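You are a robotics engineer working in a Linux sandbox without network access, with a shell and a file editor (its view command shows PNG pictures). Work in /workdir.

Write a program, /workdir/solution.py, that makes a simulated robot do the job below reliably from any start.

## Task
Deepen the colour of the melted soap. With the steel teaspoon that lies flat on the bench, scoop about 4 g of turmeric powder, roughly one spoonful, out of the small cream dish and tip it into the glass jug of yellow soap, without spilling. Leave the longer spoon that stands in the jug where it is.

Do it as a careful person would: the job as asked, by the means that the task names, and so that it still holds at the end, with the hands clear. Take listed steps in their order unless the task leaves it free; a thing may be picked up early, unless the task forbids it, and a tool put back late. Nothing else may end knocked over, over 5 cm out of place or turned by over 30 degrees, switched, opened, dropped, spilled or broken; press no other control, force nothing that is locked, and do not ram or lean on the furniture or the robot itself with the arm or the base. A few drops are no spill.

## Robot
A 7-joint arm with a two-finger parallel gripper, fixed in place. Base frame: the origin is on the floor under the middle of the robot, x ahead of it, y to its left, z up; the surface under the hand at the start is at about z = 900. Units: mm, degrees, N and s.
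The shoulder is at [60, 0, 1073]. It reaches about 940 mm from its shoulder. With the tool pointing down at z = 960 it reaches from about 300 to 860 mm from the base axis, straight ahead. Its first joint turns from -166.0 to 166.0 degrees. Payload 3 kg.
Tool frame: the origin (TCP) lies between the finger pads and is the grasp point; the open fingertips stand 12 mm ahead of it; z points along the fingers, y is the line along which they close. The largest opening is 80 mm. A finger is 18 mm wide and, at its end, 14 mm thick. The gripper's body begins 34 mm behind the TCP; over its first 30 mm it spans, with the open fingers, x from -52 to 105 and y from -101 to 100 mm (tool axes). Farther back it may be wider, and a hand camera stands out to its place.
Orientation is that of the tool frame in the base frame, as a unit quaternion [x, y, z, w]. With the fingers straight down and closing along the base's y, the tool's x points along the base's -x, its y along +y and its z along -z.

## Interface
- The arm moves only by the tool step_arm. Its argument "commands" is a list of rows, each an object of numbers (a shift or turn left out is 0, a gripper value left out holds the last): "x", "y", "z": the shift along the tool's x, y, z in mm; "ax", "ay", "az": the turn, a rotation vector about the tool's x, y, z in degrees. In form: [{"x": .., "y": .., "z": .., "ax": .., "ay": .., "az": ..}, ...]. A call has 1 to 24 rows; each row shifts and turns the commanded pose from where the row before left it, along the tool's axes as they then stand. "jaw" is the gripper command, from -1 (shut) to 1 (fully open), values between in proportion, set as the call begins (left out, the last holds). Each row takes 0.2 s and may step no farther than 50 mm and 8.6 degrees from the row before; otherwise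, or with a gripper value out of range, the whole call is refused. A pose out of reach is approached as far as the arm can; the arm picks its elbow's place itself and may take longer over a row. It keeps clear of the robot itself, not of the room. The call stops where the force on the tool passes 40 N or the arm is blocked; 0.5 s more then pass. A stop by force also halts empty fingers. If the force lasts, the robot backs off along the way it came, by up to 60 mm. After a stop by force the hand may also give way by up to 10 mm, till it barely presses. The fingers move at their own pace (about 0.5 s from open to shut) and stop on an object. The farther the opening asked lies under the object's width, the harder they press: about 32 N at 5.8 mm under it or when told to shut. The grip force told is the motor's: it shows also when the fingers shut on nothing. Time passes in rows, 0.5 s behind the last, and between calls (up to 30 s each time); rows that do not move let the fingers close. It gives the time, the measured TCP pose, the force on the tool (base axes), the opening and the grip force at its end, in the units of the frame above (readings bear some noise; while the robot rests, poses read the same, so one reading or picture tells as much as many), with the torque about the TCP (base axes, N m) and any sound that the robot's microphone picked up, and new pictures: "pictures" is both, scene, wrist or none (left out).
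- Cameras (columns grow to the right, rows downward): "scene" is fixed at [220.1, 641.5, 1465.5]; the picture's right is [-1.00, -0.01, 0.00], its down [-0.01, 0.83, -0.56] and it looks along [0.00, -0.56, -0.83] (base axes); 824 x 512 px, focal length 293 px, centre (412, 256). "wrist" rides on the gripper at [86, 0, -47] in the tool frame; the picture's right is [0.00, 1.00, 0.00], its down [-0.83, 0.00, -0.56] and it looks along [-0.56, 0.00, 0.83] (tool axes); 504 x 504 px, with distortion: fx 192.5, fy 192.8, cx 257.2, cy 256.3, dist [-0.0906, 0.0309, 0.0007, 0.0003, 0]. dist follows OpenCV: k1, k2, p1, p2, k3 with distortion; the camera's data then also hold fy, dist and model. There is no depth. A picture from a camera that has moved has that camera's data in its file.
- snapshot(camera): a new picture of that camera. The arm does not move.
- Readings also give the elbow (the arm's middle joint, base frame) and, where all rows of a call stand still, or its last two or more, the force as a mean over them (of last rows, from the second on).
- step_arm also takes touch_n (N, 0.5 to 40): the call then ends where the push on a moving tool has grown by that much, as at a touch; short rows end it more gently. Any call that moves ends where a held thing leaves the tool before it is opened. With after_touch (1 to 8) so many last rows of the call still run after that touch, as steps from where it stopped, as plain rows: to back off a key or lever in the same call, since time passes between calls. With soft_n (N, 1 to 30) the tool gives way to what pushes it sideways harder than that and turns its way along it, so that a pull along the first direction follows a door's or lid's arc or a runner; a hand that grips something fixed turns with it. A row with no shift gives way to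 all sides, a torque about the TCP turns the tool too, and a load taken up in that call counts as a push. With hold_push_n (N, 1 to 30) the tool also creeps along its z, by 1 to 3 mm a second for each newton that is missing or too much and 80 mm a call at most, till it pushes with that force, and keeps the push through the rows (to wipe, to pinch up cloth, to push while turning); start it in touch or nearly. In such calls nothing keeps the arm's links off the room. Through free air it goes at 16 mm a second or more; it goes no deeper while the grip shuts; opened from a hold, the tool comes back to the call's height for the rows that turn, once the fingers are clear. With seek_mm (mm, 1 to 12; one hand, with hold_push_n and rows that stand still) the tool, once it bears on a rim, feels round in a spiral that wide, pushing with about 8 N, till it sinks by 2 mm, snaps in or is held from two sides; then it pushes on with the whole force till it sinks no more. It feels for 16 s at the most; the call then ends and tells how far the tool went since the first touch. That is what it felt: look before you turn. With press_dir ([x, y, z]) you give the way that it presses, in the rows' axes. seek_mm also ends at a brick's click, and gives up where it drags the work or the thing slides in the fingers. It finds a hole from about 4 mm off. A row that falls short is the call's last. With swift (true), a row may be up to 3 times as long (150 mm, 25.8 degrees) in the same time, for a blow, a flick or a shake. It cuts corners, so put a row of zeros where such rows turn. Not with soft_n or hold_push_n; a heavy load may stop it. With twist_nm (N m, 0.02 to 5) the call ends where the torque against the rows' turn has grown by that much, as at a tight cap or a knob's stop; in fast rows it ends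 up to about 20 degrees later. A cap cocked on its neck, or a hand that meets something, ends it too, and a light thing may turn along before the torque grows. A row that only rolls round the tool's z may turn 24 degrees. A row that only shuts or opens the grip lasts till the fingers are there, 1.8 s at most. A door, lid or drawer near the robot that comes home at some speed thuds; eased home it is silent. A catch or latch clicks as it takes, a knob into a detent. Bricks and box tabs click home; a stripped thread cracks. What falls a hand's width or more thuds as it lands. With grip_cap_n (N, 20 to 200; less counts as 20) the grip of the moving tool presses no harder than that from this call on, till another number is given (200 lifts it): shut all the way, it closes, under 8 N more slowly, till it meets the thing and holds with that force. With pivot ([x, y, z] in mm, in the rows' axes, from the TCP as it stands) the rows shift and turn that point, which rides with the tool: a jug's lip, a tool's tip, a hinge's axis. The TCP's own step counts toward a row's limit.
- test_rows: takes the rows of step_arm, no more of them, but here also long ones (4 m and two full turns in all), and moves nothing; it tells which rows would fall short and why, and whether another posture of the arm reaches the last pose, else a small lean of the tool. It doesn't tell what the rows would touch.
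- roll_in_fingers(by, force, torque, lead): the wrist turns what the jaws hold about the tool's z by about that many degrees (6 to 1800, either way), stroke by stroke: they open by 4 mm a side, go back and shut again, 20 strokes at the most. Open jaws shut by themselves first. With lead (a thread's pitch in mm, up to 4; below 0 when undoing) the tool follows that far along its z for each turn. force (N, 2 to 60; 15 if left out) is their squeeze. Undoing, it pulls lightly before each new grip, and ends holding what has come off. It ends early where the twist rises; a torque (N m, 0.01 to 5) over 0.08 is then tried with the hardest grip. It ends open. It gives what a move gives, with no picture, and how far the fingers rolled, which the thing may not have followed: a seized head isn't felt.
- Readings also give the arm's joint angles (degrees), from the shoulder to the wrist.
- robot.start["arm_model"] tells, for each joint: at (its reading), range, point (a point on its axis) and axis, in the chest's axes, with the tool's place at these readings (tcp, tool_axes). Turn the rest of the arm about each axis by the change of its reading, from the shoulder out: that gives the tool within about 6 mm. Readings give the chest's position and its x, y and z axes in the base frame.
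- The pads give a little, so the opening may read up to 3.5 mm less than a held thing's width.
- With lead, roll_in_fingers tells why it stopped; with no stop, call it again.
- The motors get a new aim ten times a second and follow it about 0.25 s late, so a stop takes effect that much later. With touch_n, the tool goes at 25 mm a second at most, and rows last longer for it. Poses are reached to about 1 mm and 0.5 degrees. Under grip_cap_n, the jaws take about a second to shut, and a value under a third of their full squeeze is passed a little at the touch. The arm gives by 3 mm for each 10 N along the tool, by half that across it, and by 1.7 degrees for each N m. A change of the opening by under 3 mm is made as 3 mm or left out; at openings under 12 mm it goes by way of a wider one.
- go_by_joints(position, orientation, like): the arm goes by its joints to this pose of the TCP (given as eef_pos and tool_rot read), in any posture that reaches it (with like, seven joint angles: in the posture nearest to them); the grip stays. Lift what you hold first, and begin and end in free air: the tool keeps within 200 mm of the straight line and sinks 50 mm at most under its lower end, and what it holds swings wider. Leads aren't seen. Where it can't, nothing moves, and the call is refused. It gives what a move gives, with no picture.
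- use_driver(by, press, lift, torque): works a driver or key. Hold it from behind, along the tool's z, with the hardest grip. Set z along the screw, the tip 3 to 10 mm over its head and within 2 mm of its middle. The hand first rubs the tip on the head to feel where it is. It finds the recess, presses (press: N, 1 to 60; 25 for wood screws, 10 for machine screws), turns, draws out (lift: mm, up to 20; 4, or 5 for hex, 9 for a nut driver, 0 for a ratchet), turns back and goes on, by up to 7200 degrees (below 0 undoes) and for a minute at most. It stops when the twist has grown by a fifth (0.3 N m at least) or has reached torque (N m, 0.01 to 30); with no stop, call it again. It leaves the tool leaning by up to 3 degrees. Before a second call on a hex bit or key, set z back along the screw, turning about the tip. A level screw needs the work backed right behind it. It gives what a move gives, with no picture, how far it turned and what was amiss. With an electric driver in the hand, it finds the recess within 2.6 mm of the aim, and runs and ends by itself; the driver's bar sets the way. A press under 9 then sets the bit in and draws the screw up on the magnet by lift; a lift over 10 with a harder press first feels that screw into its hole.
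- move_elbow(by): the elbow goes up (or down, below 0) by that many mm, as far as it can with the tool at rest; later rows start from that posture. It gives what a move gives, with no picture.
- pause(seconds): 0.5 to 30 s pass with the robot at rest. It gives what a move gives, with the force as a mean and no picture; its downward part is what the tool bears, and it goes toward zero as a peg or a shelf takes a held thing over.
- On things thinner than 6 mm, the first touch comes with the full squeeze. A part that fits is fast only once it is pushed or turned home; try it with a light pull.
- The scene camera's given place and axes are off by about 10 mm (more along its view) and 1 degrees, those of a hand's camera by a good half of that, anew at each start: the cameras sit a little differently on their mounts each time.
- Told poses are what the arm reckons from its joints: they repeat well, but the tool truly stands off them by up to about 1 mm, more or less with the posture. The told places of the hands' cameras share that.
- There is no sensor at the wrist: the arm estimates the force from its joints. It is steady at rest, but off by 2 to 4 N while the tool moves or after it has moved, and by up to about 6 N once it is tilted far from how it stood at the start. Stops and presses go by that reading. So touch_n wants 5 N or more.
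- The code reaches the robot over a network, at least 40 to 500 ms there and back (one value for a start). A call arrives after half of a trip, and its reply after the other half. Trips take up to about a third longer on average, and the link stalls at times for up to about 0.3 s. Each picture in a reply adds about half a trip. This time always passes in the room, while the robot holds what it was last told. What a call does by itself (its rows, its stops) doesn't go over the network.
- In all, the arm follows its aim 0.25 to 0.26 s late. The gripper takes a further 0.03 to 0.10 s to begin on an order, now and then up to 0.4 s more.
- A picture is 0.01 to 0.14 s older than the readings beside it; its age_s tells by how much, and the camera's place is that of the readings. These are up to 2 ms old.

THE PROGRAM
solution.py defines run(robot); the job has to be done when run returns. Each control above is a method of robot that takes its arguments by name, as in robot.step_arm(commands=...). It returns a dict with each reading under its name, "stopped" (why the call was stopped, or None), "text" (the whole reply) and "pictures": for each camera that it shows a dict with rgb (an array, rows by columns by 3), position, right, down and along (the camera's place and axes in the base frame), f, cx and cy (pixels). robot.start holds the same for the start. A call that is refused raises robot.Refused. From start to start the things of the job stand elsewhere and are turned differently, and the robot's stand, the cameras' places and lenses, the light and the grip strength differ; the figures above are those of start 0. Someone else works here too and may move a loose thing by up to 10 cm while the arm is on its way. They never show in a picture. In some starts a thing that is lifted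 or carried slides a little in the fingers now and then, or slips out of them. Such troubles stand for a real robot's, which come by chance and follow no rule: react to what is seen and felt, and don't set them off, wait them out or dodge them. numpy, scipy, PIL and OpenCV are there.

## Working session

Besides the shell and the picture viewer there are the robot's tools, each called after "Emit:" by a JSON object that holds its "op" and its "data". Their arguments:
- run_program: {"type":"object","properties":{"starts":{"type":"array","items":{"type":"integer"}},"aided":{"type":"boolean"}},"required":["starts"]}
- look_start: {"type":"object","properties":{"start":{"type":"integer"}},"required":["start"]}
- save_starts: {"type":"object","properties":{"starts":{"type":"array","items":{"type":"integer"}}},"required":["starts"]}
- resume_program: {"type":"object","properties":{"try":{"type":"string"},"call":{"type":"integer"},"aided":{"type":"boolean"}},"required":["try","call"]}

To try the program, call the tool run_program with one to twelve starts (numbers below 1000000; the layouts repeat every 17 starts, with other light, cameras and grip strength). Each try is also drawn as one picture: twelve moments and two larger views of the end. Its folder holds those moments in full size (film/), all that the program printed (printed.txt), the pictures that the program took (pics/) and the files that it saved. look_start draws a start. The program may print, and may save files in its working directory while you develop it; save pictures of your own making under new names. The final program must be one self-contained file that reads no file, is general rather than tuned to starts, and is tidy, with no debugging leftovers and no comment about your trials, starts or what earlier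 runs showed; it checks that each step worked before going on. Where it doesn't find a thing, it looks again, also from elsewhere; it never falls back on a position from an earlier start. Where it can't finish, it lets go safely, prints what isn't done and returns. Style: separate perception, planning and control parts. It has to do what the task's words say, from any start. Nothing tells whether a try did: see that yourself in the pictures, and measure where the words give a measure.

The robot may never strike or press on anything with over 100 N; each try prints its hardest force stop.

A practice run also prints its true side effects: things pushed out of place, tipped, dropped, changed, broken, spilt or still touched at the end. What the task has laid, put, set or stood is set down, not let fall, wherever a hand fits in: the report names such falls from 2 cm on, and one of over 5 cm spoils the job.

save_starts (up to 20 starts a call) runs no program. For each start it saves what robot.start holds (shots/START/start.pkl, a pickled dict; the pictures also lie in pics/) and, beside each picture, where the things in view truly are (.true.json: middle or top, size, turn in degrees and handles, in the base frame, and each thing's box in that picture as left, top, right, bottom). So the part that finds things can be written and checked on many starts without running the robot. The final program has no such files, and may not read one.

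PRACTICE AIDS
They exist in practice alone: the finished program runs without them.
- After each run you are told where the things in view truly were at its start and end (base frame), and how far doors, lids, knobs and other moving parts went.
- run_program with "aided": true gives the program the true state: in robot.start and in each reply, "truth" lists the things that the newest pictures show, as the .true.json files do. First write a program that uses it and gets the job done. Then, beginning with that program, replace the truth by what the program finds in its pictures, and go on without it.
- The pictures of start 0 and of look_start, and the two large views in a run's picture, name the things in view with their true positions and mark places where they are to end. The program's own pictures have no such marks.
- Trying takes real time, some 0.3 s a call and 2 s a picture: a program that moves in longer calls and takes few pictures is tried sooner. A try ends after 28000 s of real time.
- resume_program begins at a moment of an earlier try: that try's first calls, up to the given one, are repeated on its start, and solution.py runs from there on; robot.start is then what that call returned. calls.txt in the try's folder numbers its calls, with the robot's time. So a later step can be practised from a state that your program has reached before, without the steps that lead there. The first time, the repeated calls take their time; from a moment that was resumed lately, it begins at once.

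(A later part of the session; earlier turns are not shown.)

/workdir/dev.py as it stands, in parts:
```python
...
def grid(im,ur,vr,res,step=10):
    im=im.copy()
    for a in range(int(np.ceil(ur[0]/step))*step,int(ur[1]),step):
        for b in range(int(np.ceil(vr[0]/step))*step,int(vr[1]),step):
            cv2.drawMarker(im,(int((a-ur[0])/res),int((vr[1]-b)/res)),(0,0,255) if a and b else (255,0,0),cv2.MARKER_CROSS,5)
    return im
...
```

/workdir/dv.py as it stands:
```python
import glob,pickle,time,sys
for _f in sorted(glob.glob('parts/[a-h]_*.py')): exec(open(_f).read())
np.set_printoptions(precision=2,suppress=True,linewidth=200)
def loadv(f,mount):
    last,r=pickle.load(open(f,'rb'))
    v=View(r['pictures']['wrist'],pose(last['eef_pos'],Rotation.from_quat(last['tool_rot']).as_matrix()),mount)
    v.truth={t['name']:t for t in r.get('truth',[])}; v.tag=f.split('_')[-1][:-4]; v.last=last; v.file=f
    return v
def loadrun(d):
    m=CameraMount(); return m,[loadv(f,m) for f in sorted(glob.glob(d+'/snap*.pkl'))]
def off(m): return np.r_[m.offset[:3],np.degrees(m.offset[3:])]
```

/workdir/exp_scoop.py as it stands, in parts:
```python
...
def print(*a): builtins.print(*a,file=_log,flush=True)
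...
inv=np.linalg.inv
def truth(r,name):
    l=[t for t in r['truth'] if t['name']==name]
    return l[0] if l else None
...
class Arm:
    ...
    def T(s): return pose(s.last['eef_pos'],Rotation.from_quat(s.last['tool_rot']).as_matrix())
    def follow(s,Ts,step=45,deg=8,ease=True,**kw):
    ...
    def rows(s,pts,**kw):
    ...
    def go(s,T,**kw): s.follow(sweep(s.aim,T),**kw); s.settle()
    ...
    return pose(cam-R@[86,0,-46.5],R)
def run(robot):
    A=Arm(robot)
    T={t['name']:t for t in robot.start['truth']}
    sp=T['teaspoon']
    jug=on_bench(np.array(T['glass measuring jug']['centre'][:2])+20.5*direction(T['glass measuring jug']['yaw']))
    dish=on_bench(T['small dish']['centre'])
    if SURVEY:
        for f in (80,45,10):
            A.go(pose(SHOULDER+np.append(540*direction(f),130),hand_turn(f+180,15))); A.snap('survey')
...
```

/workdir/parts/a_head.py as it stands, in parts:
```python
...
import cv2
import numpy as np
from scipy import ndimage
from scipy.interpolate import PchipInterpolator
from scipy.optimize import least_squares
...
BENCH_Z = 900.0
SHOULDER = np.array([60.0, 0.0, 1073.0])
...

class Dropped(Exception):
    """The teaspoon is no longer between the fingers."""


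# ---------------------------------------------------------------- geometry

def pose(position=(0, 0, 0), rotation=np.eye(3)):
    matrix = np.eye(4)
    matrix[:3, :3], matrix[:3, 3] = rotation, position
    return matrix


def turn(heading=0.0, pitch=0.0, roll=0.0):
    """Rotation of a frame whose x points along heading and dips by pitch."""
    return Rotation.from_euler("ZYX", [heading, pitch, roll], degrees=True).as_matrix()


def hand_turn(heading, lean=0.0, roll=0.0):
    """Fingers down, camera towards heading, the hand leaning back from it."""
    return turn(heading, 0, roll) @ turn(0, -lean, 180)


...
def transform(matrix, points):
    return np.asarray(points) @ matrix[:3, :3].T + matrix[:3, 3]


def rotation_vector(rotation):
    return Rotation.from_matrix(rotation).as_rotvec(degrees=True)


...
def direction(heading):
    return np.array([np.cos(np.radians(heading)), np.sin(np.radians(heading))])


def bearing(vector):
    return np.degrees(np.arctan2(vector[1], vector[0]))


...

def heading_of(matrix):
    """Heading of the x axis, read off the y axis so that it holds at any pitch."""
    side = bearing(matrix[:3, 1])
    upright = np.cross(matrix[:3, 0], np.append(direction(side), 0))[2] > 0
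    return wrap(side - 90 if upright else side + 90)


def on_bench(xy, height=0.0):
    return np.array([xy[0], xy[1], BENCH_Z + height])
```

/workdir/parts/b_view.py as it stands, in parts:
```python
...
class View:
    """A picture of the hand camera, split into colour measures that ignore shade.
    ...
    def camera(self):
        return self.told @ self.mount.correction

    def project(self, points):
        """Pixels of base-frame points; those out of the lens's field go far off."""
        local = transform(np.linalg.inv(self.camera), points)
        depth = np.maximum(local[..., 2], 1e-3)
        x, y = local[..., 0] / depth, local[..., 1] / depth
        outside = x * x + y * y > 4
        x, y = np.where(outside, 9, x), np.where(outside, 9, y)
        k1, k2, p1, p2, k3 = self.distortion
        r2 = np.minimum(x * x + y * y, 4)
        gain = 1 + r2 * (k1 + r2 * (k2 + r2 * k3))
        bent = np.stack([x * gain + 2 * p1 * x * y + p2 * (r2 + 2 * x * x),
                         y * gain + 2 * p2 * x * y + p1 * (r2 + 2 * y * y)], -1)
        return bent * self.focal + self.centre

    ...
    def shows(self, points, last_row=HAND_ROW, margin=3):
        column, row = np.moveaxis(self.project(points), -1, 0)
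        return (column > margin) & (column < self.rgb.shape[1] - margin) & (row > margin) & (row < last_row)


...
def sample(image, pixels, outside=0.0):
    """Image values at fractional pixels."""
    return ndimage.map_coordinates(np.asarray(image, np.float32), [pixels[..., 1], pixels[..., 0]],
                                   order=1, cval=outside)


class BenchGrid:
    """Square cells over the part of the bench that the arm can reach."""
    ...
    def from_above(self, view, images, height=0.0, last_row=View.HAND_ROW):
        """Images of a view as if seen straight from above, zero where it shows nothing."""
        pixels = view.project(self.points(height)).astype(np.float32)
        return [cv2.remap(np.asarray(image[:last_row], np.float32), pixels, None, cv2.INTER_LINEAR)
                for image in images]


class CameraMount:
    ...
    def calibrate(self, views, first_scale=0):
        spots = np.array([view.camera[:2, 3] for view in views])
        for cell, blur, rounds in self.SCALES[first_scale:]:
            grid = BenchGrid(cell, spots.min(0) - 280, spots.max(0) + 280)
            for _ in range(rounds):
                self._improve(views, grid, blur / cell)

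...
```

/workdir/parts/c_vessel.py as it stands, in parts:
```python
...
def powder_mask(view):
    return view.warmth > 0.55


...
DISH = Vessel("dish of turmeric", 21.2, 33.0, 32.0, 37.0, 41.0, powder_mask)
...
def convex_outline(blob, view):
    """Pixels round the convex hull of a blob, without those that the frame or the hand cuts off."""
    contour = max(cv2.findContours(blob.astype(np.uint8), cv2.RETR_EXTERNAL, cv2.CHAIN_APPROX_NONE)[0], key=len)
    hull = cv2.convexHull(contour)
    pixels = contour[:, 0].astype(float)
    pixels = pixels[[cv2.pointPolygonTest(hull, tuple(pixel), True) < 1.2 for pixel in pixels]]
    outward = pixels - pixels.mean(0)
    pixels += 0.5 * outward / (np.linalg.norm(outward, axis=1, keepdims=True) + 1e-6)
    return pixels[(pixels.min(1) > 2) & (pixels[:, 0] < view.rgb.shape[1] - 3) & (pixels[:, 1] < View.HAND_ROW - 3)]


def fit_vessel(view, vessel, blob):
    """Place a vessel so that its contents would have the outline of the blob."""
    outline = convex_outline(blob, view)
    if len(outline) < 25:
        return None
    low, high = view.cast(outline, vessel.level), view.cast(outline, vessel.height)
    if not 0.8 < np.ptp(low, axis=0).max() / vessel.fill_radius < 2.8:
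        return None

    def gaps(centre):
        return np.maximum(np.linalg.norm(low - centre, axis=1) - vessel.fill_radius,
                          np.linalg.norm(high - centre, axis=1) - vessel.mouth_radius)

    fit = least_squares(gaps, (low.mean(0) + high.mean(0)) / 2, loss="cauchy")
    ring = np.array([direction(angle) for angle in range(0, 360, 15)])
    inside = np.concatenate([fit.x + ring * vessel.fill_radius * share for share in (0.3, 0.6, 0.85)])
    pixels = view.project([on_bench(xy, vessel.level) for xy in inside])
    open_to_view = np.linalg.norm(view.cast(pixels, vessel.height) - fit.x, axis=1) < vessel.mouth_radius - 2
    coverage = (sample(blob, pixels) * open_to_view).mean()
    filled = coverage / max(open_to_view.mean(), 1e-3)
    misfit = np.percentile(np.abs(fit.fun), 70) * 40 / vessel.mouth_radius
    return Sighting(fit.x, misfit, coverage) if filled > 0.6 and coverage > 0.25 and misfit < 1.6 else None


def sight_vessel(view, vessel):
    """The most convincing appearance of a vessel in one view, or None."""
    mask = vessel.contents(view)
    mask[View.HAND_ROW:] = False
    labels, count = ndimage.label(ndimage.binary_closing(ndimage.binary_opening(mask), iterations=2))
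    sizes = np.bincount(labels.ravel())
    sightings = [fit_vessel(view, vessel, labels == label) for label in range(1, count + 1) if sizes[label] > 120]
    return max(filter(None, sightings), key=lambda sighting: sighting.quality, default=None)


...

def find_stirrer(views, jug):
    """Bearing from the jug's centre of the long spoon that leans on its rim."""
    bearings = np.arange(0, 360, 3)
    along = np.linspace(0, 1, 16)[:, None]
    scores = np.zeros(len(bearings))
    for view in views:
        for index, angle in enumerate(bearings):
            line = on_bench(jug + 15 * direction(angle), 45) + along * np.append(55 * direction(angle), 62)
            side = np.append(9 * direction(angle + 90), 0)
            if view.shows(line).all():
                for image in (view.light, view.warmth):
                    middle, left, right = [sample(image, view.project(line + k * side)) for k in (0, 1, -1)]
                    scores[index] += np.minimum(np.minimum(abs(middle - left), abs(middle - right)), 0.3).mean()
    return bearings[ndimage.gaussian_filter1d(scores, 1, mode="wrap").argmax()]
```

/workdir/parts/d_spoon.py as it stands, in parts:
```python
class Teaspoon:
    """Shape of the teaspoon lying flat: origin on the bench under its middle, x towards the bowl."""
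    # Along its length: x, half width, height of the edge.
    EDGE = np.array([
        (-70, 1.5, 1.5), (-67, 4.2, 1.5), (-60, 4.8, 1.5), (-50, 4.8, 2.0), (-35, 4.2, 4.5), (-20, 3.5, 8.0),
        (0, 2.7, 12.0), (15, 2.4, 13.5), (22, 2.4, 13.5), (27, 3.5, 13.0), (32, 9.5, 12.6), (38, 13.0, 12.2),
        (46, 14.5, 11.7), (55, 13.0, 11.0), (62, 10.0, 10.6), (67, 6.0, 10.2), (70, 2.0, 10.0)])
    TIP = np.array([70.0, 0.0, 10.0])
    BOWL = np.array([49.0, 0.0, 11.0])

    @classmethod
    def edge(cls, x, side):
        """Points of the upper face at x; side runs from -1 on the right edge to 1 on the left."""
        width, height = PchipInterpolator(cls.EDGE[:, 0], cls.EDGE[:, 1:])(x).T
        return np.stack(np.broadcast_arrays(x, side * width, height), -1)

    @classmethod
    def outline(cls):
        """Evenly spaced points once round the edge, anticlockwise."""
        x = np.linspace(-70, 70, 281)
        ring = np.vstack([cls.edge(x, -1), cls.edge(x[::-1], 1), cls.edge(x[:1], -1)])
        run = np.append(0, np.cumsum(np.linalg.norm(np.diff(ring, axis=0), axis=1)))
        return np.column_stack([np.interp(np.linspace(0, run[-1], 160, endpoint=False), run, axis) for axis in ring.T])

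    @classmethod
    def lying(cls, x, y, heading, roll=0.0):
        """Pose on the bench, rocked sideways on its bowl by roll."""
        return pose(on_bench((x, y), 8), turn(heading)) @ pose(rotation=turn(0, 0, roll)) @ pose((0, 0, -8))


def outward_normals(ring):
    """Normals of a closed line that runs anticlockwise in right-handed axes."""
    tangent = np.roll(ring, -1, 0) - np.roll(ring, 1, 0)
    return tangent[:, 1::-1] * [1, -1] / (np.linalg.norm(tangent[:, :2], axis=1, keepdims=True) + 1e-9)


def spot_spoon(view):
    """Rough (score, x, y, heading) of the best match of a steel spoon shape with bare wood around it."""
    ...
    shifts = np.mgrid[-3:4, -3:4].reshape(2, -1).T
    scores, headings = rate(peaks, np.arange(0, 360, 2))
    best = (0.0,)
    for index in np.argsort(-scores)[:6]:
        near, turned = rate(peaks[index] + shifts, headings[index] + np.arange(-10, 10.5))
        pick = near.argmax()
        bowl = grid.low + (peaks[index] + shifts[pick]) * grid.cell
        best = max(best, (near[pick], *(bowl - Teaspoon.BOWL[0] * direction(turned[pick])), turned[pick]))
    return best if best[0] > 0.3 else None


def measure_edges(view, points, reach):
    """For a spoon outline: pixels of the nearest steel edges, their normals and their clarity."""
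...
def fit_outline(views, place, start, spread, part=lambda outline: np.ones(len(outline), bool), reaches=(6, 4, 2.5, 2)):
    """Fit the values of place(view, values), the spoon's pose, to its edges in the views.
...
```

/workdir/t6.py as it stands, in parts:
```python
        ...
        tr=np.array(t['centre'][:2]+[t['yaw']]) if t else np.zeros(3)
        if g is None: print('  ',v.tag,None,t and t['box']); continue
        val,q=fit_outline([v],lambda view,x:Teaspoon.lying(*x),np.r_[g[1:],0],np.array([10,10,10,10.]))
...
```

View /workdir/v/a.png

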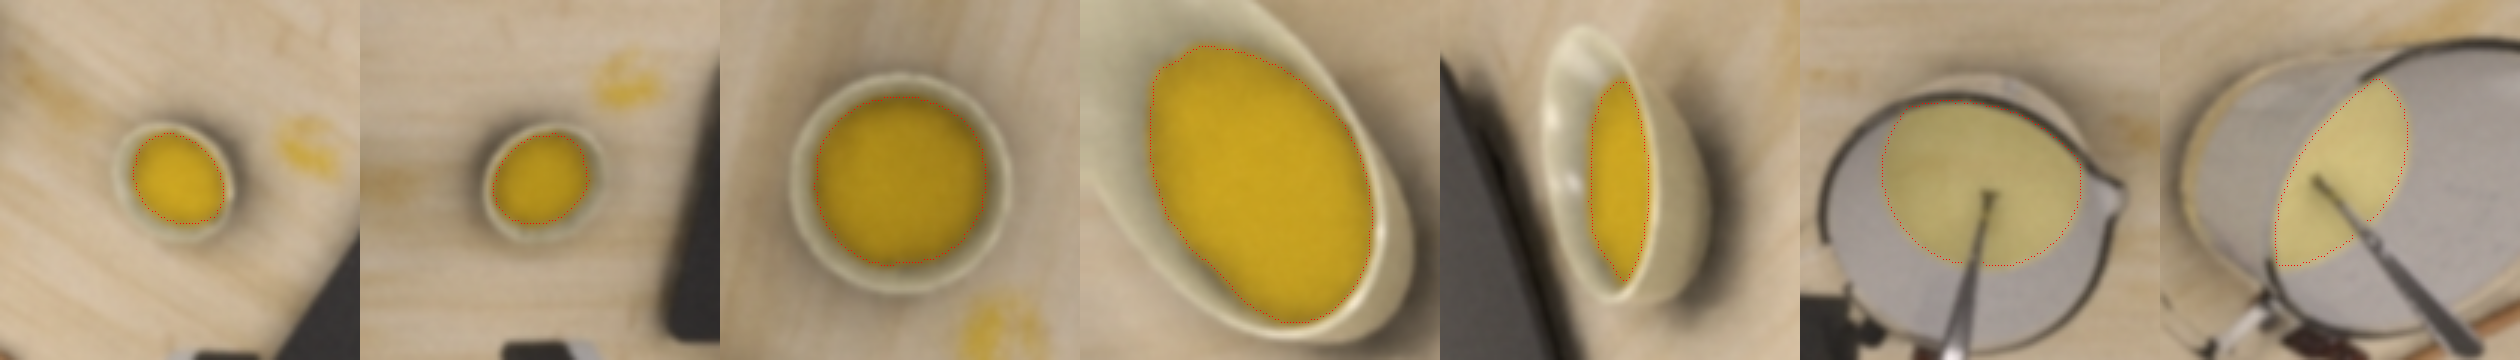

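```bash
cd /workdir && sed -i "s/t and t\['box'\]/bool(t)/" t6.py && sed -i 's/best\[0\] > 0.3 else/best[0] > 0.5 else/' parts/d_spoon.py && cat > t7.py <<'E'
exec(open('dv.py').read())
sets=[]
for s in (1,9,12,16):
    m,V=loadrun(f'runs/010_start{s}')
    m.calibrate([v for v in V if v.tag in('survey','jug','dish','spoon','spoonside','hover')])
    t=[v for v in V if v.tag=='spoon'][0].truth['teaspoon']
    W=[v for v in V if v.tag in('spoon','spoonside','hover') and v.truth['teaspoon']['centre']==t['centre']]
    val,q=fit_outline(W,lambda view,x:Teaspoon.lying(*x),np.r_[t['centre'][:2],t['yaw'],0],np.array([10,10,10,10.]))
    print(s,len(W),val-np.r_[t['centre'][:2],t['yaw'],0],q); sets.append((W,val))
E0=Teaspoon.EDGE.copy(); n=len(E0)
def shape(p):
    E=E0.copy(); E[:,1]+=p[:n]; E[:,2]+=p[n:2*n]; E[:,0]+=p[2*n]*E0[:,0]/70; return E
xs=np.r_[np.linspace(-70,-66,5),np.linspace(-64,24,36),np.linspace(25,64,34),np.linspace(65,70,10)]
def ring(p):
    E=shape(p); f=PchipInterpolator(E0[:,0],E[:,1:]); w,h=f(xs).T; X=xs*(1+p[2*n]/70)
    return np.vstack([np.c_[X,-w,h],[[X[-1],0,h[-1]]],np.c_[X,w,h][::-1],[[X[0],0,h[0]]]])
p=np.zeros(2*n+1+3*len(sets))
P=lambda p,k:Teaspoon.lying(*(sets[k][1][:3]+p[2*n+1+3*k:2*n+4+3*k]),0)
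for reach in (4,3,2.5,2.5,2,2):
    ed=[(k,v,measure_edges(v,transform(P(p,k),ring(p)),reach)) for k,(W,_) in enumerate(sets) for v in W]
    def res(q):
        r=ring(q); return np.concatenate([((v.project(transform(P(q,k),r))-e[0])*e[1]).sum(1)*e[2] for k,v,e in ed]+[q[:2*n]/2,np.diff(q[n:2*n],2)*2])
    f=least_squares(res,p,loss='cauchy',f_scale=.5); p=f.x
print(np.median(np.abs(f.fun)),p[2*n:]); print(shape(p).T.round(1))
E
python t7.py; python t6.py | grep -v survey | tail -24
```

```text
1 4 [ 1.   -0.56 -0.08 -1.81] 0.8046875
9 4 [-0.46  1.74  0.15 -1.21] 0.89375
12 3 [ 0.28  0.18 -0.06 -3.87] 0.9458333333333333
16 4 [ 1.44  0.48 -0.22 -3.15] 0.8984375
0.2813968851974174 [-0.8   0.37  0.37  0.15 -0.26 -0.3   0.13  0.57 -0.33  0.24 -0.3  -0.01  0.26]
[[-69.2 -66.2 -59.3 -49.4 -34.6 -19.8   0.   14.8  21.7  26.7  31.6  37.6  45.5  54.4  61.3  66.2  69.2]
 [  2.    4.4   4.6   4.4   4.    3.2   2.3   2.    2.3   5.9  10.3  13.1  14.4  12.9  10.3   7.2   3.2]
 [  2.4   1.9   1.4   1.5   3.7   7.   10.9  12.9  12.9  12.6  10.9   9.3   9.    9.4   9.9  10.3  10.9]]
  spoonside  0.95 [1.78 1.26 3.  ] [ 0.98 -1.2  -0.22 -2.18] q0.89 0 0.05 0.02
  hover      0.94 [3.73 1.67 0.  ] [ 1.41 -0.53 -0.1  -1.98] q0.86 0 0.04 0.03
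9
   jug None True
   dish None True
  spoon      0.98 [0.66 2.07 0.  ] [-0.07  1.88  0.13 -2.57] q0.98 0 0.07 0.02
  spoonside  0.96 [-1.11  2.09 -3.  ] [-0.39  1.16  0.55  2.98] q0.89 0 0.05 0.03
  spoonside  0.92 [1.   2.63 3.  ] [-1.01  2.39 -0.31 -4.62] q0.97 0 0.06 0.03
  hover      0.98 [-0.8   0.88 -1.  ] [-0.42  1.75 -0.1  -4.22] q0.89 0 0.05 0.03
12
  jug        0.92 [ 3.59 -1.45 -3.  ] [0.31 1.   0.75 1.61] q0.94 0 0.09 0.02
  dish       0.96 [ 0.63 -0.9  -2.  ] [1.2  0.22 0.36 0.67] q0.98 0 0.07 0.03
  spoon      0.92 [1.16 0.1  0.  ] [-0.11  0.15 -0.34 -6.78] q0.99 0 0.07 0.02
  spoonside  0.86 [ 0.7  -1.09 -4.  ] [ 0.25  0.55  0.4  -0.62] q0.97 0 0.05 0.02
  spoonside  0.98 [0.89 1.29 2.  ] [ 0.54 -0.09 -0.29 -5.79] q0.89 0 0.06 0.03
  hover      0.65 [-16.09   7.21  -1.  ] [-9.26  3.32 -0.59 -3.13] q0.55 0 0.04 0.04
  hover      0.97 [ 1.95 -0.82 -1.  ] [ 0.18 -0.39 -0.28 -2.32] q0.72 0 0.04 0.04
16
   jug None True
   dish None True
  spoon      0.97 [1.67 0.81 0.  ] [ 1.74  0.64 -0.16 -2.96] q0.96 0 0.07 0.02
  spoonside  0.99 [ 1.22  1.22 -3.  ] [ 1.15 -0.08  0.44  0.73] q0.94 0 0.05 0.02
  spoonside  0.93 [ 0.88 -0.25  2.  ] [ 1.63  0.48 -0.53 -3.37] q0.92 0 0.06 0.02
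  hover      0.99 [-0.27 -0.79  0.  ] [ 1.26  0.66 -0.28 -5.28] q0.88 0 0.04 0.03
```

View /workdir/v/a.png

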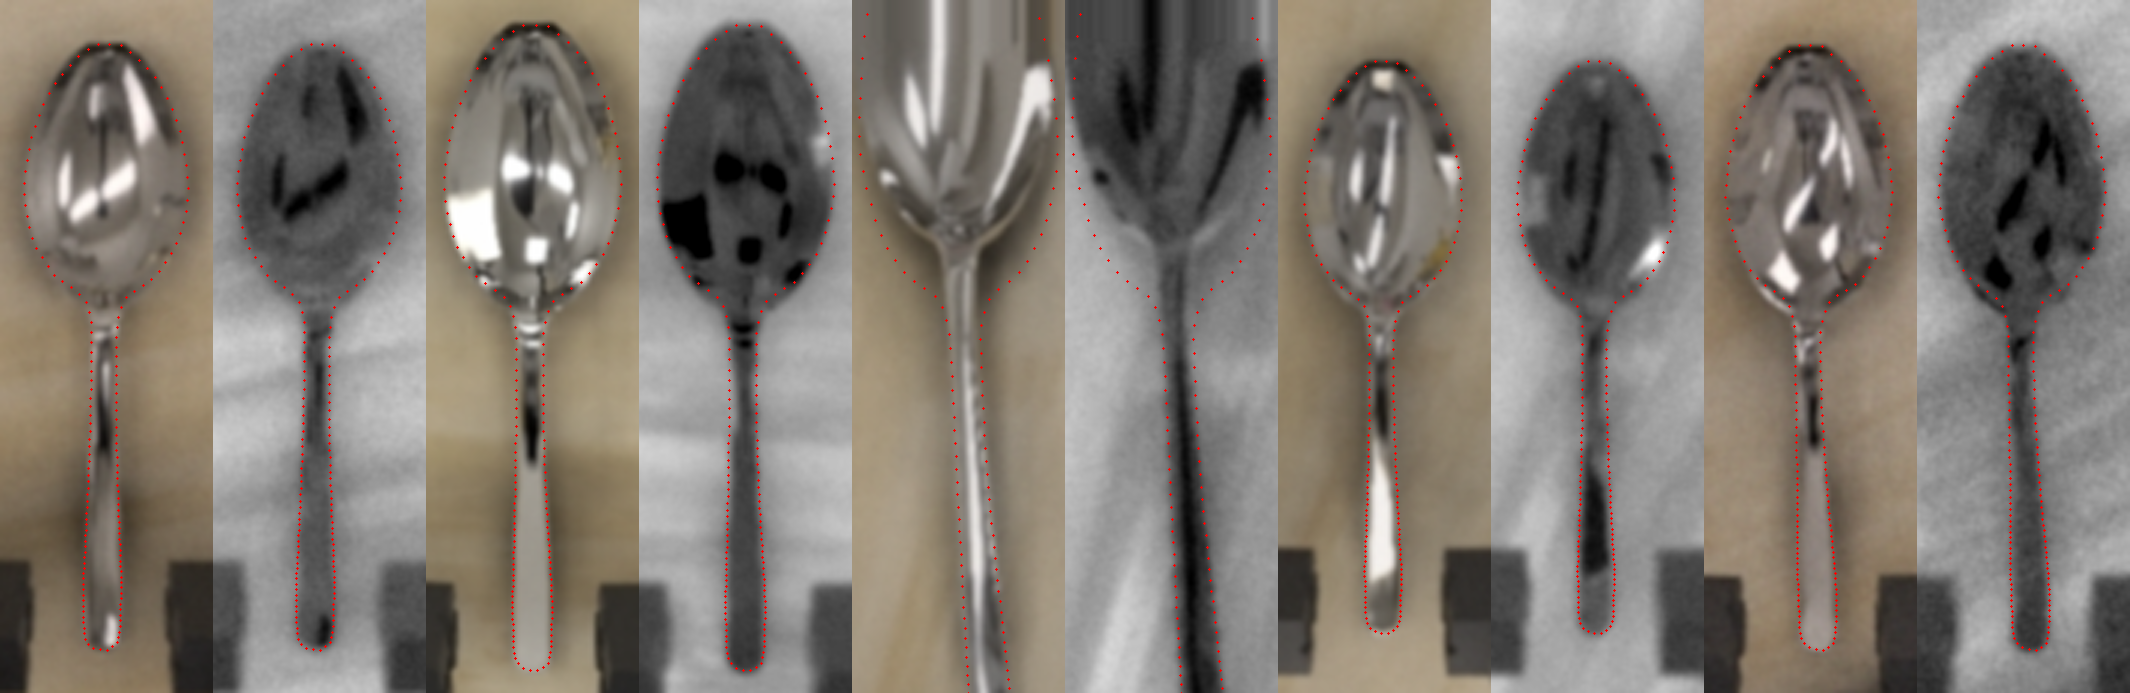

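```bash
cd /workdir && python - <<'E'
s=open('exp_scoop.py').read(); s=s[:s.index('def run(robot)')]
open('harness.py','w').write(s)
E
cat > e1.py <<'E'
def tr(A,Ts):
    cur=A.aim; rows=[]
    for T in Ts:
        D=inv(cur)@T; a=rotation_vector(D[:3,:3]); cur=T
        rows.append(dict(x=D[0,3],y=D[1,3],z=D[2,3],ax=a[0],ay=a[1],az=a[2]))
    return A.robot.test_rows(commands=rows)
def run(robot):
    import time
    A=Arm(robot)
    P=lambda r,rel,z,az=70,lean=12: pose(SHOULDER+np.append(r*direction(az),z-1073),hand_turn(az+rel,lean))
    for r in (340,480,680):
        A.go(P(r,180,1080))
        for rels in ([130,90]+list(range(72,8,-4)),[250,320]+list(range(376,440,4))):
            t=time.time(); x=tr(A,[P(r,q,930 if i else 1080) for i,q in enumerate(rels)]); print(r,rels,{k:v for k,v in x.items() if k!='pictures'},time.time()-t)
        for rel in (45,):
            A.go(P(r,370,1080))
            T=P(r,rel,1080)
            try:
                A.last=robot.go_by_joints(position=list(T[:3,3]),orientation=list(Rotation.from_matrix(T[:3,:3]).as_quat()),like=A.last['joint angles']); A.aim=T
                print('GBJ',A.last['text'])
                A.follow(P(r,rel,1040)); print(tr(A,[P(r,rel,915)])['text'])
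                print(tr(A,[P(r,rel,1080),P(r,360,1080),P(r,280,1080)])['text'])
                A.follow([P(r,q,1080) for q in (np.linspace(405,280,10) if A.last['joint angles'][6]<0 else np.linspace(45,180,10))]); print(A.last['elbow'])
            except robot.Refused as e: print('refused',e)
    print(robot.start['arm_model'])
E
cat parts/a_head.py harness.py e1.py > solution.py
```

```text
(no output)
```

Emit:
{"op": "run_program", "data": {"starts": [9]}}

```text
start 9: the program ran to its end; ended at 54 s after 30 calls; force stops 0; side effects: none; picture: runs/011_start9/film.png
truly, at the start (base frame, mm): teaspoon middle [57.0, 576.0, 907.0], turned -132.0 degrees; small dish middle [406.0, 329.0, 916.0], turned -85.0 degrees; glass measuring jug middle [558.0, 461.0, 954.0], turned 152.0 degrees; kitchen scale tare button middle [208.0, 675.0, 919.0], slid to -0.0 (shut 0.0, open 2.0)
truly, at the end (base frame, mm): teaspoon middle [57.0, 576.0, 907.0], turned -132.0 degrees; small dish middle [406.0, 329.0, 916.0], turned -85.0 degrees; glass measuring jug middle [558.0, 461.0, 954.0], turned 152.0 degrees; kitchen scale tare button middle [208.0, 675.0, 919.0], slid to -0.0 (shut 0.0, open 2.0); kitchen scale middle [230.0, 774.0, 909.0], turned -45.0 degrees; cube of soap base middle [365.0, 899.0, 916.0], turned -45.0 degrees; melting jug middle [516.0, 842.0, 972.0], turned -15.0 degrees; cube of soap base middle [342.0, 920.0, 916.0], turned -39.0 degrees; stirring spoon middle [567.0, 496.0, 965.0], turned -147.0 degrees; cube of soap base middle [388.0, 920.0, 916.0], turned -51.0 degrees; cube of soap base middle [319.0, 944.0, 916.0], turned -47.0 degrees; cube of soap base middle [364.0, 944.0, 916.0], turned -42.0 degrees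; soap base tub middle [353.0, 955.0, 925.0], turned -45.0 degrees; cube of soap base middle [297.0, 965.0, 916.0], turned -37.0 degrees; cube of soap base middle [342.0, 967.0, 916.0], turned -38.0 degrees; cube of soap base middle [320.0, 989.0, 916.0], turned -37.0 degrees
truly, parts that move: kitchen scale tare button slides from 0 (shut) to 2 (open) mm: -0 at the start, -0 to -0 on the way, -0 at the end
```

```bash
cd /workdir && cut -c1-620 runs/011_start9/log.txt | sed 's/err.*None//' | head -60
```

```text
goto [ 176.29  319.5  1080.  ]  [85.5, -30.6, -14.0, 144.5, -6.2, 77.7, 6.3] 2.8 [1.5, -1.0, 0.4] 80.1
340 [130, 90, 72, 68, 64, 60, 56, 52, 48, 44, 40, 36, 32, 28, 24, 20, 16, 12] {'stopped': None, 'text': "would fall short: row 18 (row 18: the arm would meet the robot's body; short by 0.0 mm and 4.0 degrees; another posture of the arm reaches the last pose)", 'would fall short': "row 18 (row 18: the arm would meet the robot's body; short by 0.0 mm and 4.0 degrees; another posture of the arm reaches the last pose)"} 0.33849310874938965
340 [250, 320, 376, 380, 384, 388, 392, 396, 400, 404, 408, 412, 416, 420, 424, 428, 432, 436] {'stopped': None, 'text': 'every row is in reach', 'every row is in reach': ''} 0.10906219482421875
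goto [ 176.29  319.5  1080.  ]  [119.4, -64.0, -43.8, 157.9, -44.6, 69.8, -154.3] 9.4 [1.8, -1.6, 0.0] 80.1
GBJ t: 11.0
eef_pos: [176.0, 319.0, 1080.4]
tool_rot: [0.533, 0.84, 0.055, -0.088]
force: [0.9, -1.0, -0.7]
ft_torque: [0.08, 0.01, -0.07]
opening: 80.1
finger_force: 0.2
joint angles: [125.2, -69.5, -50.0, 155.3, -44.0, 74.4, -189.0]
elbow: [272.0, -189.9, 1234.1]
chest position: [0.2, 0.2, 1072.9]
chest axes: [[1.0, 0.0, 0.0], [0.0, 1.0, 0.0001], [0.0, -0.0001, 1.0]]
goto [ 176.29  319.5  1040.  ]  [123.8, -67.9, -55.0, 159.4, -48.5, 68.8, -188.8] 12.2 [1.7, 0.0, 0.2] 80.1
every row is in reach
every row is in reach
goto [ 176.29  319.5  1080.  ]  [100.5, -41.9, -21.6, 152.9, -28.0, 70.4, -75.3] 16.8 [1.5, -1.4, 0.1] 80.1
[117.9, -146.1, 1359.0]
goto [ 224.17  451.05 1080.  ]  [88.3, -5.1, -17.9, 120.9, -1.3, 75.9, 1.1] 20.4 [1.1, -1.5, -0.9] 80.1
480 [130, 90, 72, 68, 64, 60, 56, 52, 48, 44, 40, 36, 32, 28, 24, 20, 16, 12] {'stopped': None, 'text': "would fall short: row 17, 18 (row 17: the arm would meet the robot's body; short by 0.0 mm and 6.0 degrees; another posture of the arm reaches the last pose)", 'would fall short': "row 17, 18 (row 17: the arm would meet the robot's body; short by 0.0 mm and 6.0 degrees; another posture of the arm reaches the last pose)"} 0.3237619400024414
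480 [250, 320, 376, 380, 384, 388, 392, 396, 400, 404, 408, 412, 416, 420, 424, 428, 432, 436] {'stopped': None, 'text': 'every row is in reach', 'every row is in reach': ''} 0.36560750007629395
goto [ 224.17  451.05 1080.  ]  [111.8, -23.3, -40.4, 139.4, -18.2, 47.9, -177.0] 27.1 [1.3, -1.4, 0.2] 80.1
GBJ t: 28.5
eef_pos: [224.2, 451.2, 1080.1]
tool_rot: [0.533, 0.84, 0.056, -0.087]
force: [3.1, 0.1, 1.4]
ft_torque: [-0.02, 0.23, -0.04]
opening: 80.1
finger_force: 0.0
joint angles: [136.5, -37.2, -62.5, 135.7, -30.5, 56.9, -203.0]
elbow: [227.2, -57.9, 1348.2]
chest position: [0.3, 0.3, 1072.9]
chest axes: [[1.0, 0.0, 0.0], [0.0, 1.0, 0.0], [0.0, 0.0, 1.0]]
goto [ 224.17  451.05 1040.  ]  [138.2, -34.7, -67.3, 139.1, -31.5, 50.5, -203.3] 29.7 [1.5, -0.3, 1.2] 80.1
every row is in reach
every row is in reach
goto [ 224.17  451.05 1080.  ]  [109.2, -14.8, -33.3, 131.2, -22.7, 62.9, -82.2] 34.3 [2.6, -0.8, 0.5] 80.1
[107.1, 1.0, 1395.9]
goto [ 292.57  638.99 1080.  ]  [93.4, 38.3, -36.5, 66.5, 19.7, 93.4, -10.1] 37.9 [2.1, -1.8, 0.3] 80.1
680 [130, 90, 72, 68, 64, 60, 56, 52, 48, 44, 40, 36, 32, 28, 24, 20, 16, 12] {'stopped': None, 'text': 'would fall short: row 17, 18 (row 17: joint 7 at its end (1 is at the shoulder); short by 0.0 mm and 4.0 degrees; another posture of the arm reaches the last pose)', 'would fall short': 'row 17, 18 (row 17: joint 7 at its end (1 is at the shoulder); short by 0.0 mm and 4.0 degrees; another posture of the arm reaches the last pose)'} 0.4329390525817871
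680 [250, 320, 376, 380, 384, 388, 392, 396, 400, 404, 408, 412, 416, 420, 424, 428, 432, 436] {'stopped': None, 'text': 'would fall short: row 16, 17, 18 (row 16: joint 2, 7 at its end (1 is at the shoulder); short by 2.0 mm and 5.0 degrees; another posture of the arm reaches the last pose)', 'would fall short': 'row 16, 17, 18 (row 16: joint 2, 7 at its end (1 is at the shoulder); short by 2.0 mm and 5.0 degrees; another posture of the arm reaches the last pose)'} 0.40736913681030273
goto [ 292.57  638.99 1080.  ]  [81.4, 16.8, -13.3, 98.6, 7.6, 53.4, -194.7] 44.5 [1.7, -1.0, -0.9] 80.1
GBJ t: 47.8
eef_pos: [293.2, 638.9, 1079.9]
tool_rot: [0.535, 0.838, 0.056, -0.088]
force: [2.1, 0.6, -0.9]
ft_torque: [0.0, 0.24, -0.1]
opening: 80.1
finger_force: 0.0
joint angles: [14.6, 36.4, 67.6, 93.8, -28.9, 63.1, -208.6]
elbow: [247.0, 126.9, 1309.0]
chest position: [0.2, 0.3, 1072.9]
chest axes: [[1.0, -0.0001, 0.0], [0.0001, 1.0, 0.0], [0.0, 0.0, 1.0]]
goto [ 292.57  638.99 1040.  ]  [13.6, 40.7, 68.3, 96.9, -34.4, 59.8, -205.8] 49.0 [1.8, -0.5, 1.7] 80.1
every row is in reach
every row is in reach
goto [ 292.57  638.99 1080.  ]  [40.2, 28.2, 41.8, 86.1, -31.8, 74.4, -82.3] 53.6 [2.5, -1.7, -0.8] 80.1
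[180.0, 172.9, 1322.1]
```

```bash
cd /workdir && python - <<'E'
p='parts/a_head.py'; s=open(p).read()
i=s.index('def heading_of'); j=s.index('def on_bench')
s=s[:i]+'''def hand_heading(hand):
    """Where the camera side of the hand points, read off its y axis so that it holds at any lean."""
    return bearing(hand[:3, 1]) + 90


def blend(a, b, share):
    swing = Rotation.from_rotvec(share * rotation_vector(a[:3, :3].T @ b[:3, :3]), degrees=True)
    return pose(a[:3, 3] + share * (b[:3, 3] - a[:3, 3]), a[:3, :3] @ swing.as_matrix())


'''+s[j:]
s=s.replace('''class Dropped(Exception):
    """The teaspoon is no longer between the fingers."""
''','''class Dropped(Exception):
    """The teaspoon is no longer between the fingers."""


class BadHold(Exception):
    """The teaspoon has slid too far in the fingers to work with."""
''')
s=s.replace('import numpy as np\n','import numpy as np\nfrom numpy.linalg import inv, norm\n').replace('np.linalg.norm','norm')
open(p,'w').write(s)
for p in ('parts/b_view.py','parts/c_vessel.py','parts/d_spoon.py'):
    s=open(p).read().replace('np.linalg.norm','norm').replace('np.linalg.inv','inv'); open(p,'w').write(s)

p='parts/c_vessel.py'; s=open(p).read()
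s=s.replace('def fit_vessel(view, vessel, blob):','def fit_vessel(view, vessel, blob, hidden):')
s=s.replace('''    outline = convex_outline(blob, view)
''','''    outline = convex_outline(blob, view)
    outline = outline[sample(ndimage.binary_dilation(hidden, iterations=3), outline) == 0]
''')
s=s.replace('''    contour = max(cv2.findContours(blob.astype(np.uint8), cv2.RETR_EXTERNAL, cv2.CHAIN_APPROX_NONE)[0], key=len)
''','''    contour = np.vstack(cv2.findContours(blob.astype(np.uint8), cv2.RETR_EXTERNAL, cv2.CHAIN_APPROX_NONE)[0])
''')
s=s.replace('''    coverage = (sample(blob, pixels) * open_to_view).mean()
    filled = coverage / max(open_to_view.mean(), 1e-3)
''','''    coverage = (sample(blob | hidden, pixels) * open_to_view).mean()
    filled = coverage / max(open_to_view.mean(), 1e-3)
''')
i=s.index('def sight_vessel'); j=s.index('def find_stirrer')
s=s[:i]+'''def sight_vessel(view, vessel, hold=None):
    """The most convincing appearance of a vessel in one view, looking past a held spoon, or None."""
    hidden = np.zeros(view.wood.shape, bool) if hold is None else spoon_silhouette(view, view.hand @ hold, 2)
    mask = ndimage.binary_opening(vessel.contents(view)) & ~hidden
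    mask[View.HAND_ROW:] = False
    labels, _ = ndimage.label(ndimage.binary_closing(mask | hidden, iterations=2))
    sizes = np.bincount(labels[mask], minlength=1)
    sightings = [fit_vessel(view, vessel, mask & (labels == label), hidden)
                 for label in np.flatnonzero(sizes > 120) if label]
    return max(filter(None, sightings), key=lambda sighting: sighting.quality, default=None)


def find_vessel(views, vessel, hold=None):
    """Centre of a vessel from the view that shows it best, or None."""
    sightings = list(filter(None, (sight_vessel(view, vessel, hold) for view in views)))
    return max(sightings, key=lambda sighting: sighting.quality).centre if sightings else None


'''+s[j:]
open(p,'w').write(s)

p='parts/d_spoon.py'; s=open(p).read()
i=s.index('    EDGE = '); j=s.index('    TIP = ')
s=s[:i]+'''    EDGE = np.array([
        (-69.5, 2.0, 2.0), (-66.3, 4.4, 1.8), (-59.5, 4.6, 1.5), (-49.5, 4.4, 1.7), (-34.5, 4.0, 3.7),
        (-20.0, 3.2, 7.0), (0.0, 2.3, 10.9), (15.0, 2.0, 12.9), (21.7, 2.3, 12.9), (26.7, 5.9, 12.4),
        (31.6, 10.3, 11.0), (37.6, 13.1, 9.8), (45.5, 14.4, 9.3), (54.4, 12.9, 9.5), (61.3, 10.3, 9.9),
        (66.3, 7.2, 10.3), (69.5, 3.2, 10.6)])
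'''+s[j:]
s=s.replace('x = np.linspace(-70, 70, 281)','x = np.linspace(cls.EDGE[0, 0], cls.EDGE[-1, 0], 280)')
s+='''
def find_spoon(view):
    """(x, y, heading, roll) of the teaspoon lying on the bench, or None."""
    match = spot_spoon(view)
    if match is None:
        return None
    lying, confirmed = refine_spoon([view], (*match[1:], 0))
    return lying if confirmed > 0.6 else None


def refine_spoon(views, lying):
    return fit_outline(views, lambda view, values: Teaspoon.lying(*values), lying, np.array([10.0, 10, 10, 15]))


def slid(hold, values):
    """A hold after the spoon has shifted along its own axes and turned about the grip."""
    grip = Teaspoon.edge(np.clip(inv(hold)[:1, 3], -60, 20), 0)[0]
    return hold @ pose(grip + values[:3], turn(*values[3:])) @ pose(-grip)


def measure_hold(view, hold):
    """Pose of the held spoon in the tool frame, and the share of its outline that confirms it."""
    spread = np.array([6.0, 0.7, 1.0, 1.5, 6.0, 8.0])
    best = (None, -1.0)
    for slide, dip in [(0, 0)] + [(s, d) for s in (0, -7, 7, -14, 14) for d in (0, -10, 10, 22) if s or d]:
        guess = slid(hold, np.array([slide, 0, 0, 0, dip, 0.0]))
        values, confirmed = fit_outline([view], lambda view, values: view.hand @ slid(guess, values), np.zeros(6),
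                                        spread, lambda outline: outline[:, 0] > -5, (10, 6, 4, 2.5, 2))
        if confirmed > best[1]:
            best = (slid(guess, values), confirmed)
        if confirmed > 0.8:
            break
    return best


def spoon_silhouette(view, spoon, grow=0.0):
    outline = Teaspoon.outline()
    outline[:, :2] += grow * outward_normals(outline)
    mask = np.zeros(view.wood.shape, np.uint8)
    cv2.fillPoly(mask, [view.project(transform(spoon, outline)).round().astype(np.int32)], 1)
    return mask > 0


def powder_share(view, hold):
    """Share of the held spoon's bowl that is covered with turmeric."""
    x = np.linspace(30, 66, 19)
    points = np.vstack([Teaspoon.edge(x, side) for side in np.linspace(-0.85, 0.85, 11)])
    areas = np.tile(Teaspoon.edge(x, 1)[:, 1], 11)
    return np.average(sample(powder_mask(view), view.project(transform(view.hand @ hold, points))), weights=areas)

'''
open(p,'w').write(s)
E
cat > parts/e_room.py <<'E'

class HeightMap:
    """How high things may stand on the bench: space is free where a view saw bare wood through it."""
    LEVELS = np.arange(0, 286, 15)

    def __init__(self, views):
        self.grid = BenchGrid(10.0)
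        self.top = np.full(self.grid.x.shape, 300.0)
        self.bench = np.zeros(self.grid.x.shape, bool)
        woods = [ndimage.binary_opening(view.wood, iterations=3) for view in views]
        for view, wood in zip(views, woods):
            self.bench |= self.grid.from_above(view, [wood])[0] > 0.99
        floor = self._floor_in_front()
        self.top[floor] = 0
        for view, wood in zip(views, woods):
            for level in self.LEVELS[self.LEVELS < view.camera[2, 3] - BENCH_Z - 30]:
                self._carve(view, wood, floor, level)

    def _floor_in_front(self):
        """Cells between the robot and the bench."""
        labels, _ = ndimage.label(ndimage.binary_opening(self.bench, iterations=2))
        cells = np.argwhere(labels == np.bincount(labels.ravel(), minlength=2)[1:].argmax() + 1)[:, ::-1]
        shoulder = self.grid.cells(SHOULDER)[None]
        hulls = [np.zeros(self.top.shape, np.uint8) for _ in range(2)]
        for hull, points in zip(hulls, (cells, np.vstack([cells, shoulder]))):
            if len(cells):
                cv2.fillConvexPoly(hull, cv2.convexHull(points.astype(np.int32)), 1)
        return ndimage.binary_dilation(ndimage.binary_opening(hulls[1] > hulls[0]), iterations=3)

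    def _carve(self, view, wood, floor, level):
        eye, points = view.camera[:3, 3], self.grid.points(level)
        behind = eye + (points - eye) * (eye[2] - BENCH_Z) / (eye[2] - BENCH_Z - level)
        free = self.grid.from_above(view, [wood], level)[0] > 0.99
        free |= view.shows(points) & (sample(floor, self.grid.cells(behind)) > 0.99)
        self.top[free] = np.minimum(self.top[free], level)

    def without(self, centre, radius):
        """Heights, grown by a safety margin, with the thing at centre left out."""
        top = self.top * (np.hypot(self.grid.x - centre[0], self.grid.y - centre[1]) > radius)
        return ndimage.maximum_filter(top, 3)

E
cat > t8.py <<'E'
exec(open('dv.py').read())
ims=[]
for s in (1,9,12,16):
    m,V=loadrun(f'runs/010_start{s}')
    W=[v for v in V if v.tag in('survey','jug','dish','spoon')]
    m.calibrate(W); t=time.time(); H=HeightMap(W); print(time.time()-t)
    im=cv2.applyColorMap((H.top/300*255).astype(np.uint8),cv2.COLORMAP_JET)[45:,15:145][::-1]; ims.append(cv2.resize(im,None,fx=3.6,fy=3.6,interpolation=0))
    hov=[v for v in V if v.tag=='hover'][-1]; sp=find_spoon(hov)
    a=np.radians(12); G=pose([-22-7*np.sin(a),0,12*np.cos(a)+9*np.sin(a)+1.3],hand_turn(0,12)); hold=inv(G)
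    for v in V:
        if v.tag in('overdish','loaded','lifted','carried','tipped','scale'):
            t=time.time(); h,q=measure_hold(v,hold); D=inv(hold)@h; g=sight_vessel(v,DISH,h); T=v.truth.get('small dish')
            print(s,v.tag,'tip',transform(D,Teaspoon.TIP)-Teaspoon.TIP,Rotation.from_matrix(D[:3,:3]).as_euler('ZYX',degrees=True),'q%.2f'%q,'load %.2f'%powder_share(v,hold),g and T and (g.centre-T['centre'][:2],round(float(g.misfit),2)),'%.1fs'%(time.time()-t))
cv2.imwrite('v/a.png',np.hstack(ims))
E
python t8.py
```

```text
0.41100001335144043
1 overdish tip [ 0.72 -0.51  0.85] [-0.37 -0.53 -1.2 ] q0.96 load 0.00 (array([ 2.39, -0.12]), 0.81) 0.1s
1 loaded tip [-3.46  0.46 21.57] [  0.01 -26.79  12.21] q0.67 load 0.96 None 2.6s
1 lifted tip [ 1.07 -0.08  1.73] [-0.19 -1.01 -1.66] q0.62 load 0.96 (array([0.58, 0.93]), 1.12) 2.4s
1 carried tip [-19.31   2.84  22.62] [  2.45 -15.14  14.48] q0.39 load 0.95 None 2.0s
1 tipped tip [-0.23  1.12  1.51] [ 1.49 -0.85 -8.39] q0.34 load 0.22 None 3.2s
1 scale tip [ -3.12   1.38 -15.83] [0.98 9.23 4.23] q0.60 load 0.23 None 2.4s
0.42641115188598633
9 overdish tip [-1.33 -0.66  0.91] [-0.43 -0.57 -1.67] q0.97 load 0.00 (array([ 1.43, -0.01]), 0.49) 0.1s
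9 loaded tip [-1.48 -1.28  9.41] [-1.09 -5.88 -0.3 ] q0.70 load 0.90 None 2.5s
9 lifted tip [-1.15 -0.08 -0.47] [-0.15  1.94 -0.92] q0.62 load 0.90 None 2.7s
9 carried tip [-12.9   -4.08 -49.73] [ -3.69  33.51 -15.94] q0.30 load 0.89 None 2.5s
9 tipped tip [-1.02  1.59 -1.4 ] [4.25 0.91 3.78] q0.34 load 0.00 None 3.2s
9 scale tip [ 1.8  -0.65  7.98] [-0.47 -4.62 -4.36] q0.53 load 0.00 None 2.4s
0.4065399169921875
12 overdish tip [ 1.06 -0.19  0.03] [-0.3  -0.07 -1.8 ] q0.98 load 0.00 (array([1.76, 0.6 ]), 0.64) 0.1s
12 loaded tip [ 1.67 -1.25  7.6 ] [-0.75 -4.41 -7.16] q0.63 load 0.96 (array([-0.6 ,  0.41]), 1.32) 2.1s
12 lifted tip [ 1.56 -0.01  1.6 ] [-0.13 -0.99 -1.53] q0.55 load 0.94 (array([2.21, 0.16]), 1.41) 2.3s
12 carried tip [ -4.29   0.98 -37.02] [ 0.17 22.35 29.74] q0.39 load 0.96 None 2.6s
12 tipped tip [ -0.02  -1.79 -25.66] [ 1.22 15.48 12.55] q0.37 load 0.01 None 2.8s
12 scale tip [ 0.3  -0.46 -5.84] [-0.29  3.52 -1.88] q0.58 load 0.00 None 1.7s
0.2974355220794678
16 overdish tip [0.72 0.3  1.01] [-0.15 -0.64 -3.06] q0.97 load 0.00 (array([1.56, 0.01]), 0.86) 0.1s
16 loaded tip [ -5.54   1.38 -12.69] [0.43 6.87 2.85] q0.62 load 0.97 (array([-0.56,  0.57]), 1.4) 2.0s
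16 lifted tip [ 5.86 -1.02 -4.89] [-1.5   3.66 -6.67] q0.53 load 0.95 (array([-0.26,  0.81]), 1.04) 1.9s
16 carried tip [  3.28   0.72 -18.92] [-0.19 14.41 35.14] q0.28 load 0.96 None 2.0s
16 tipped tip [ -5.79   2.34 -35.95] [ 0.71 20.46 36.82] q0.34 load 0.96 None 2.0s
16 scale tip [ -7.16   2.53 -39.21] [ 1.16 22.75 35.23] q0.34 load 0.96 None 2.5s
```

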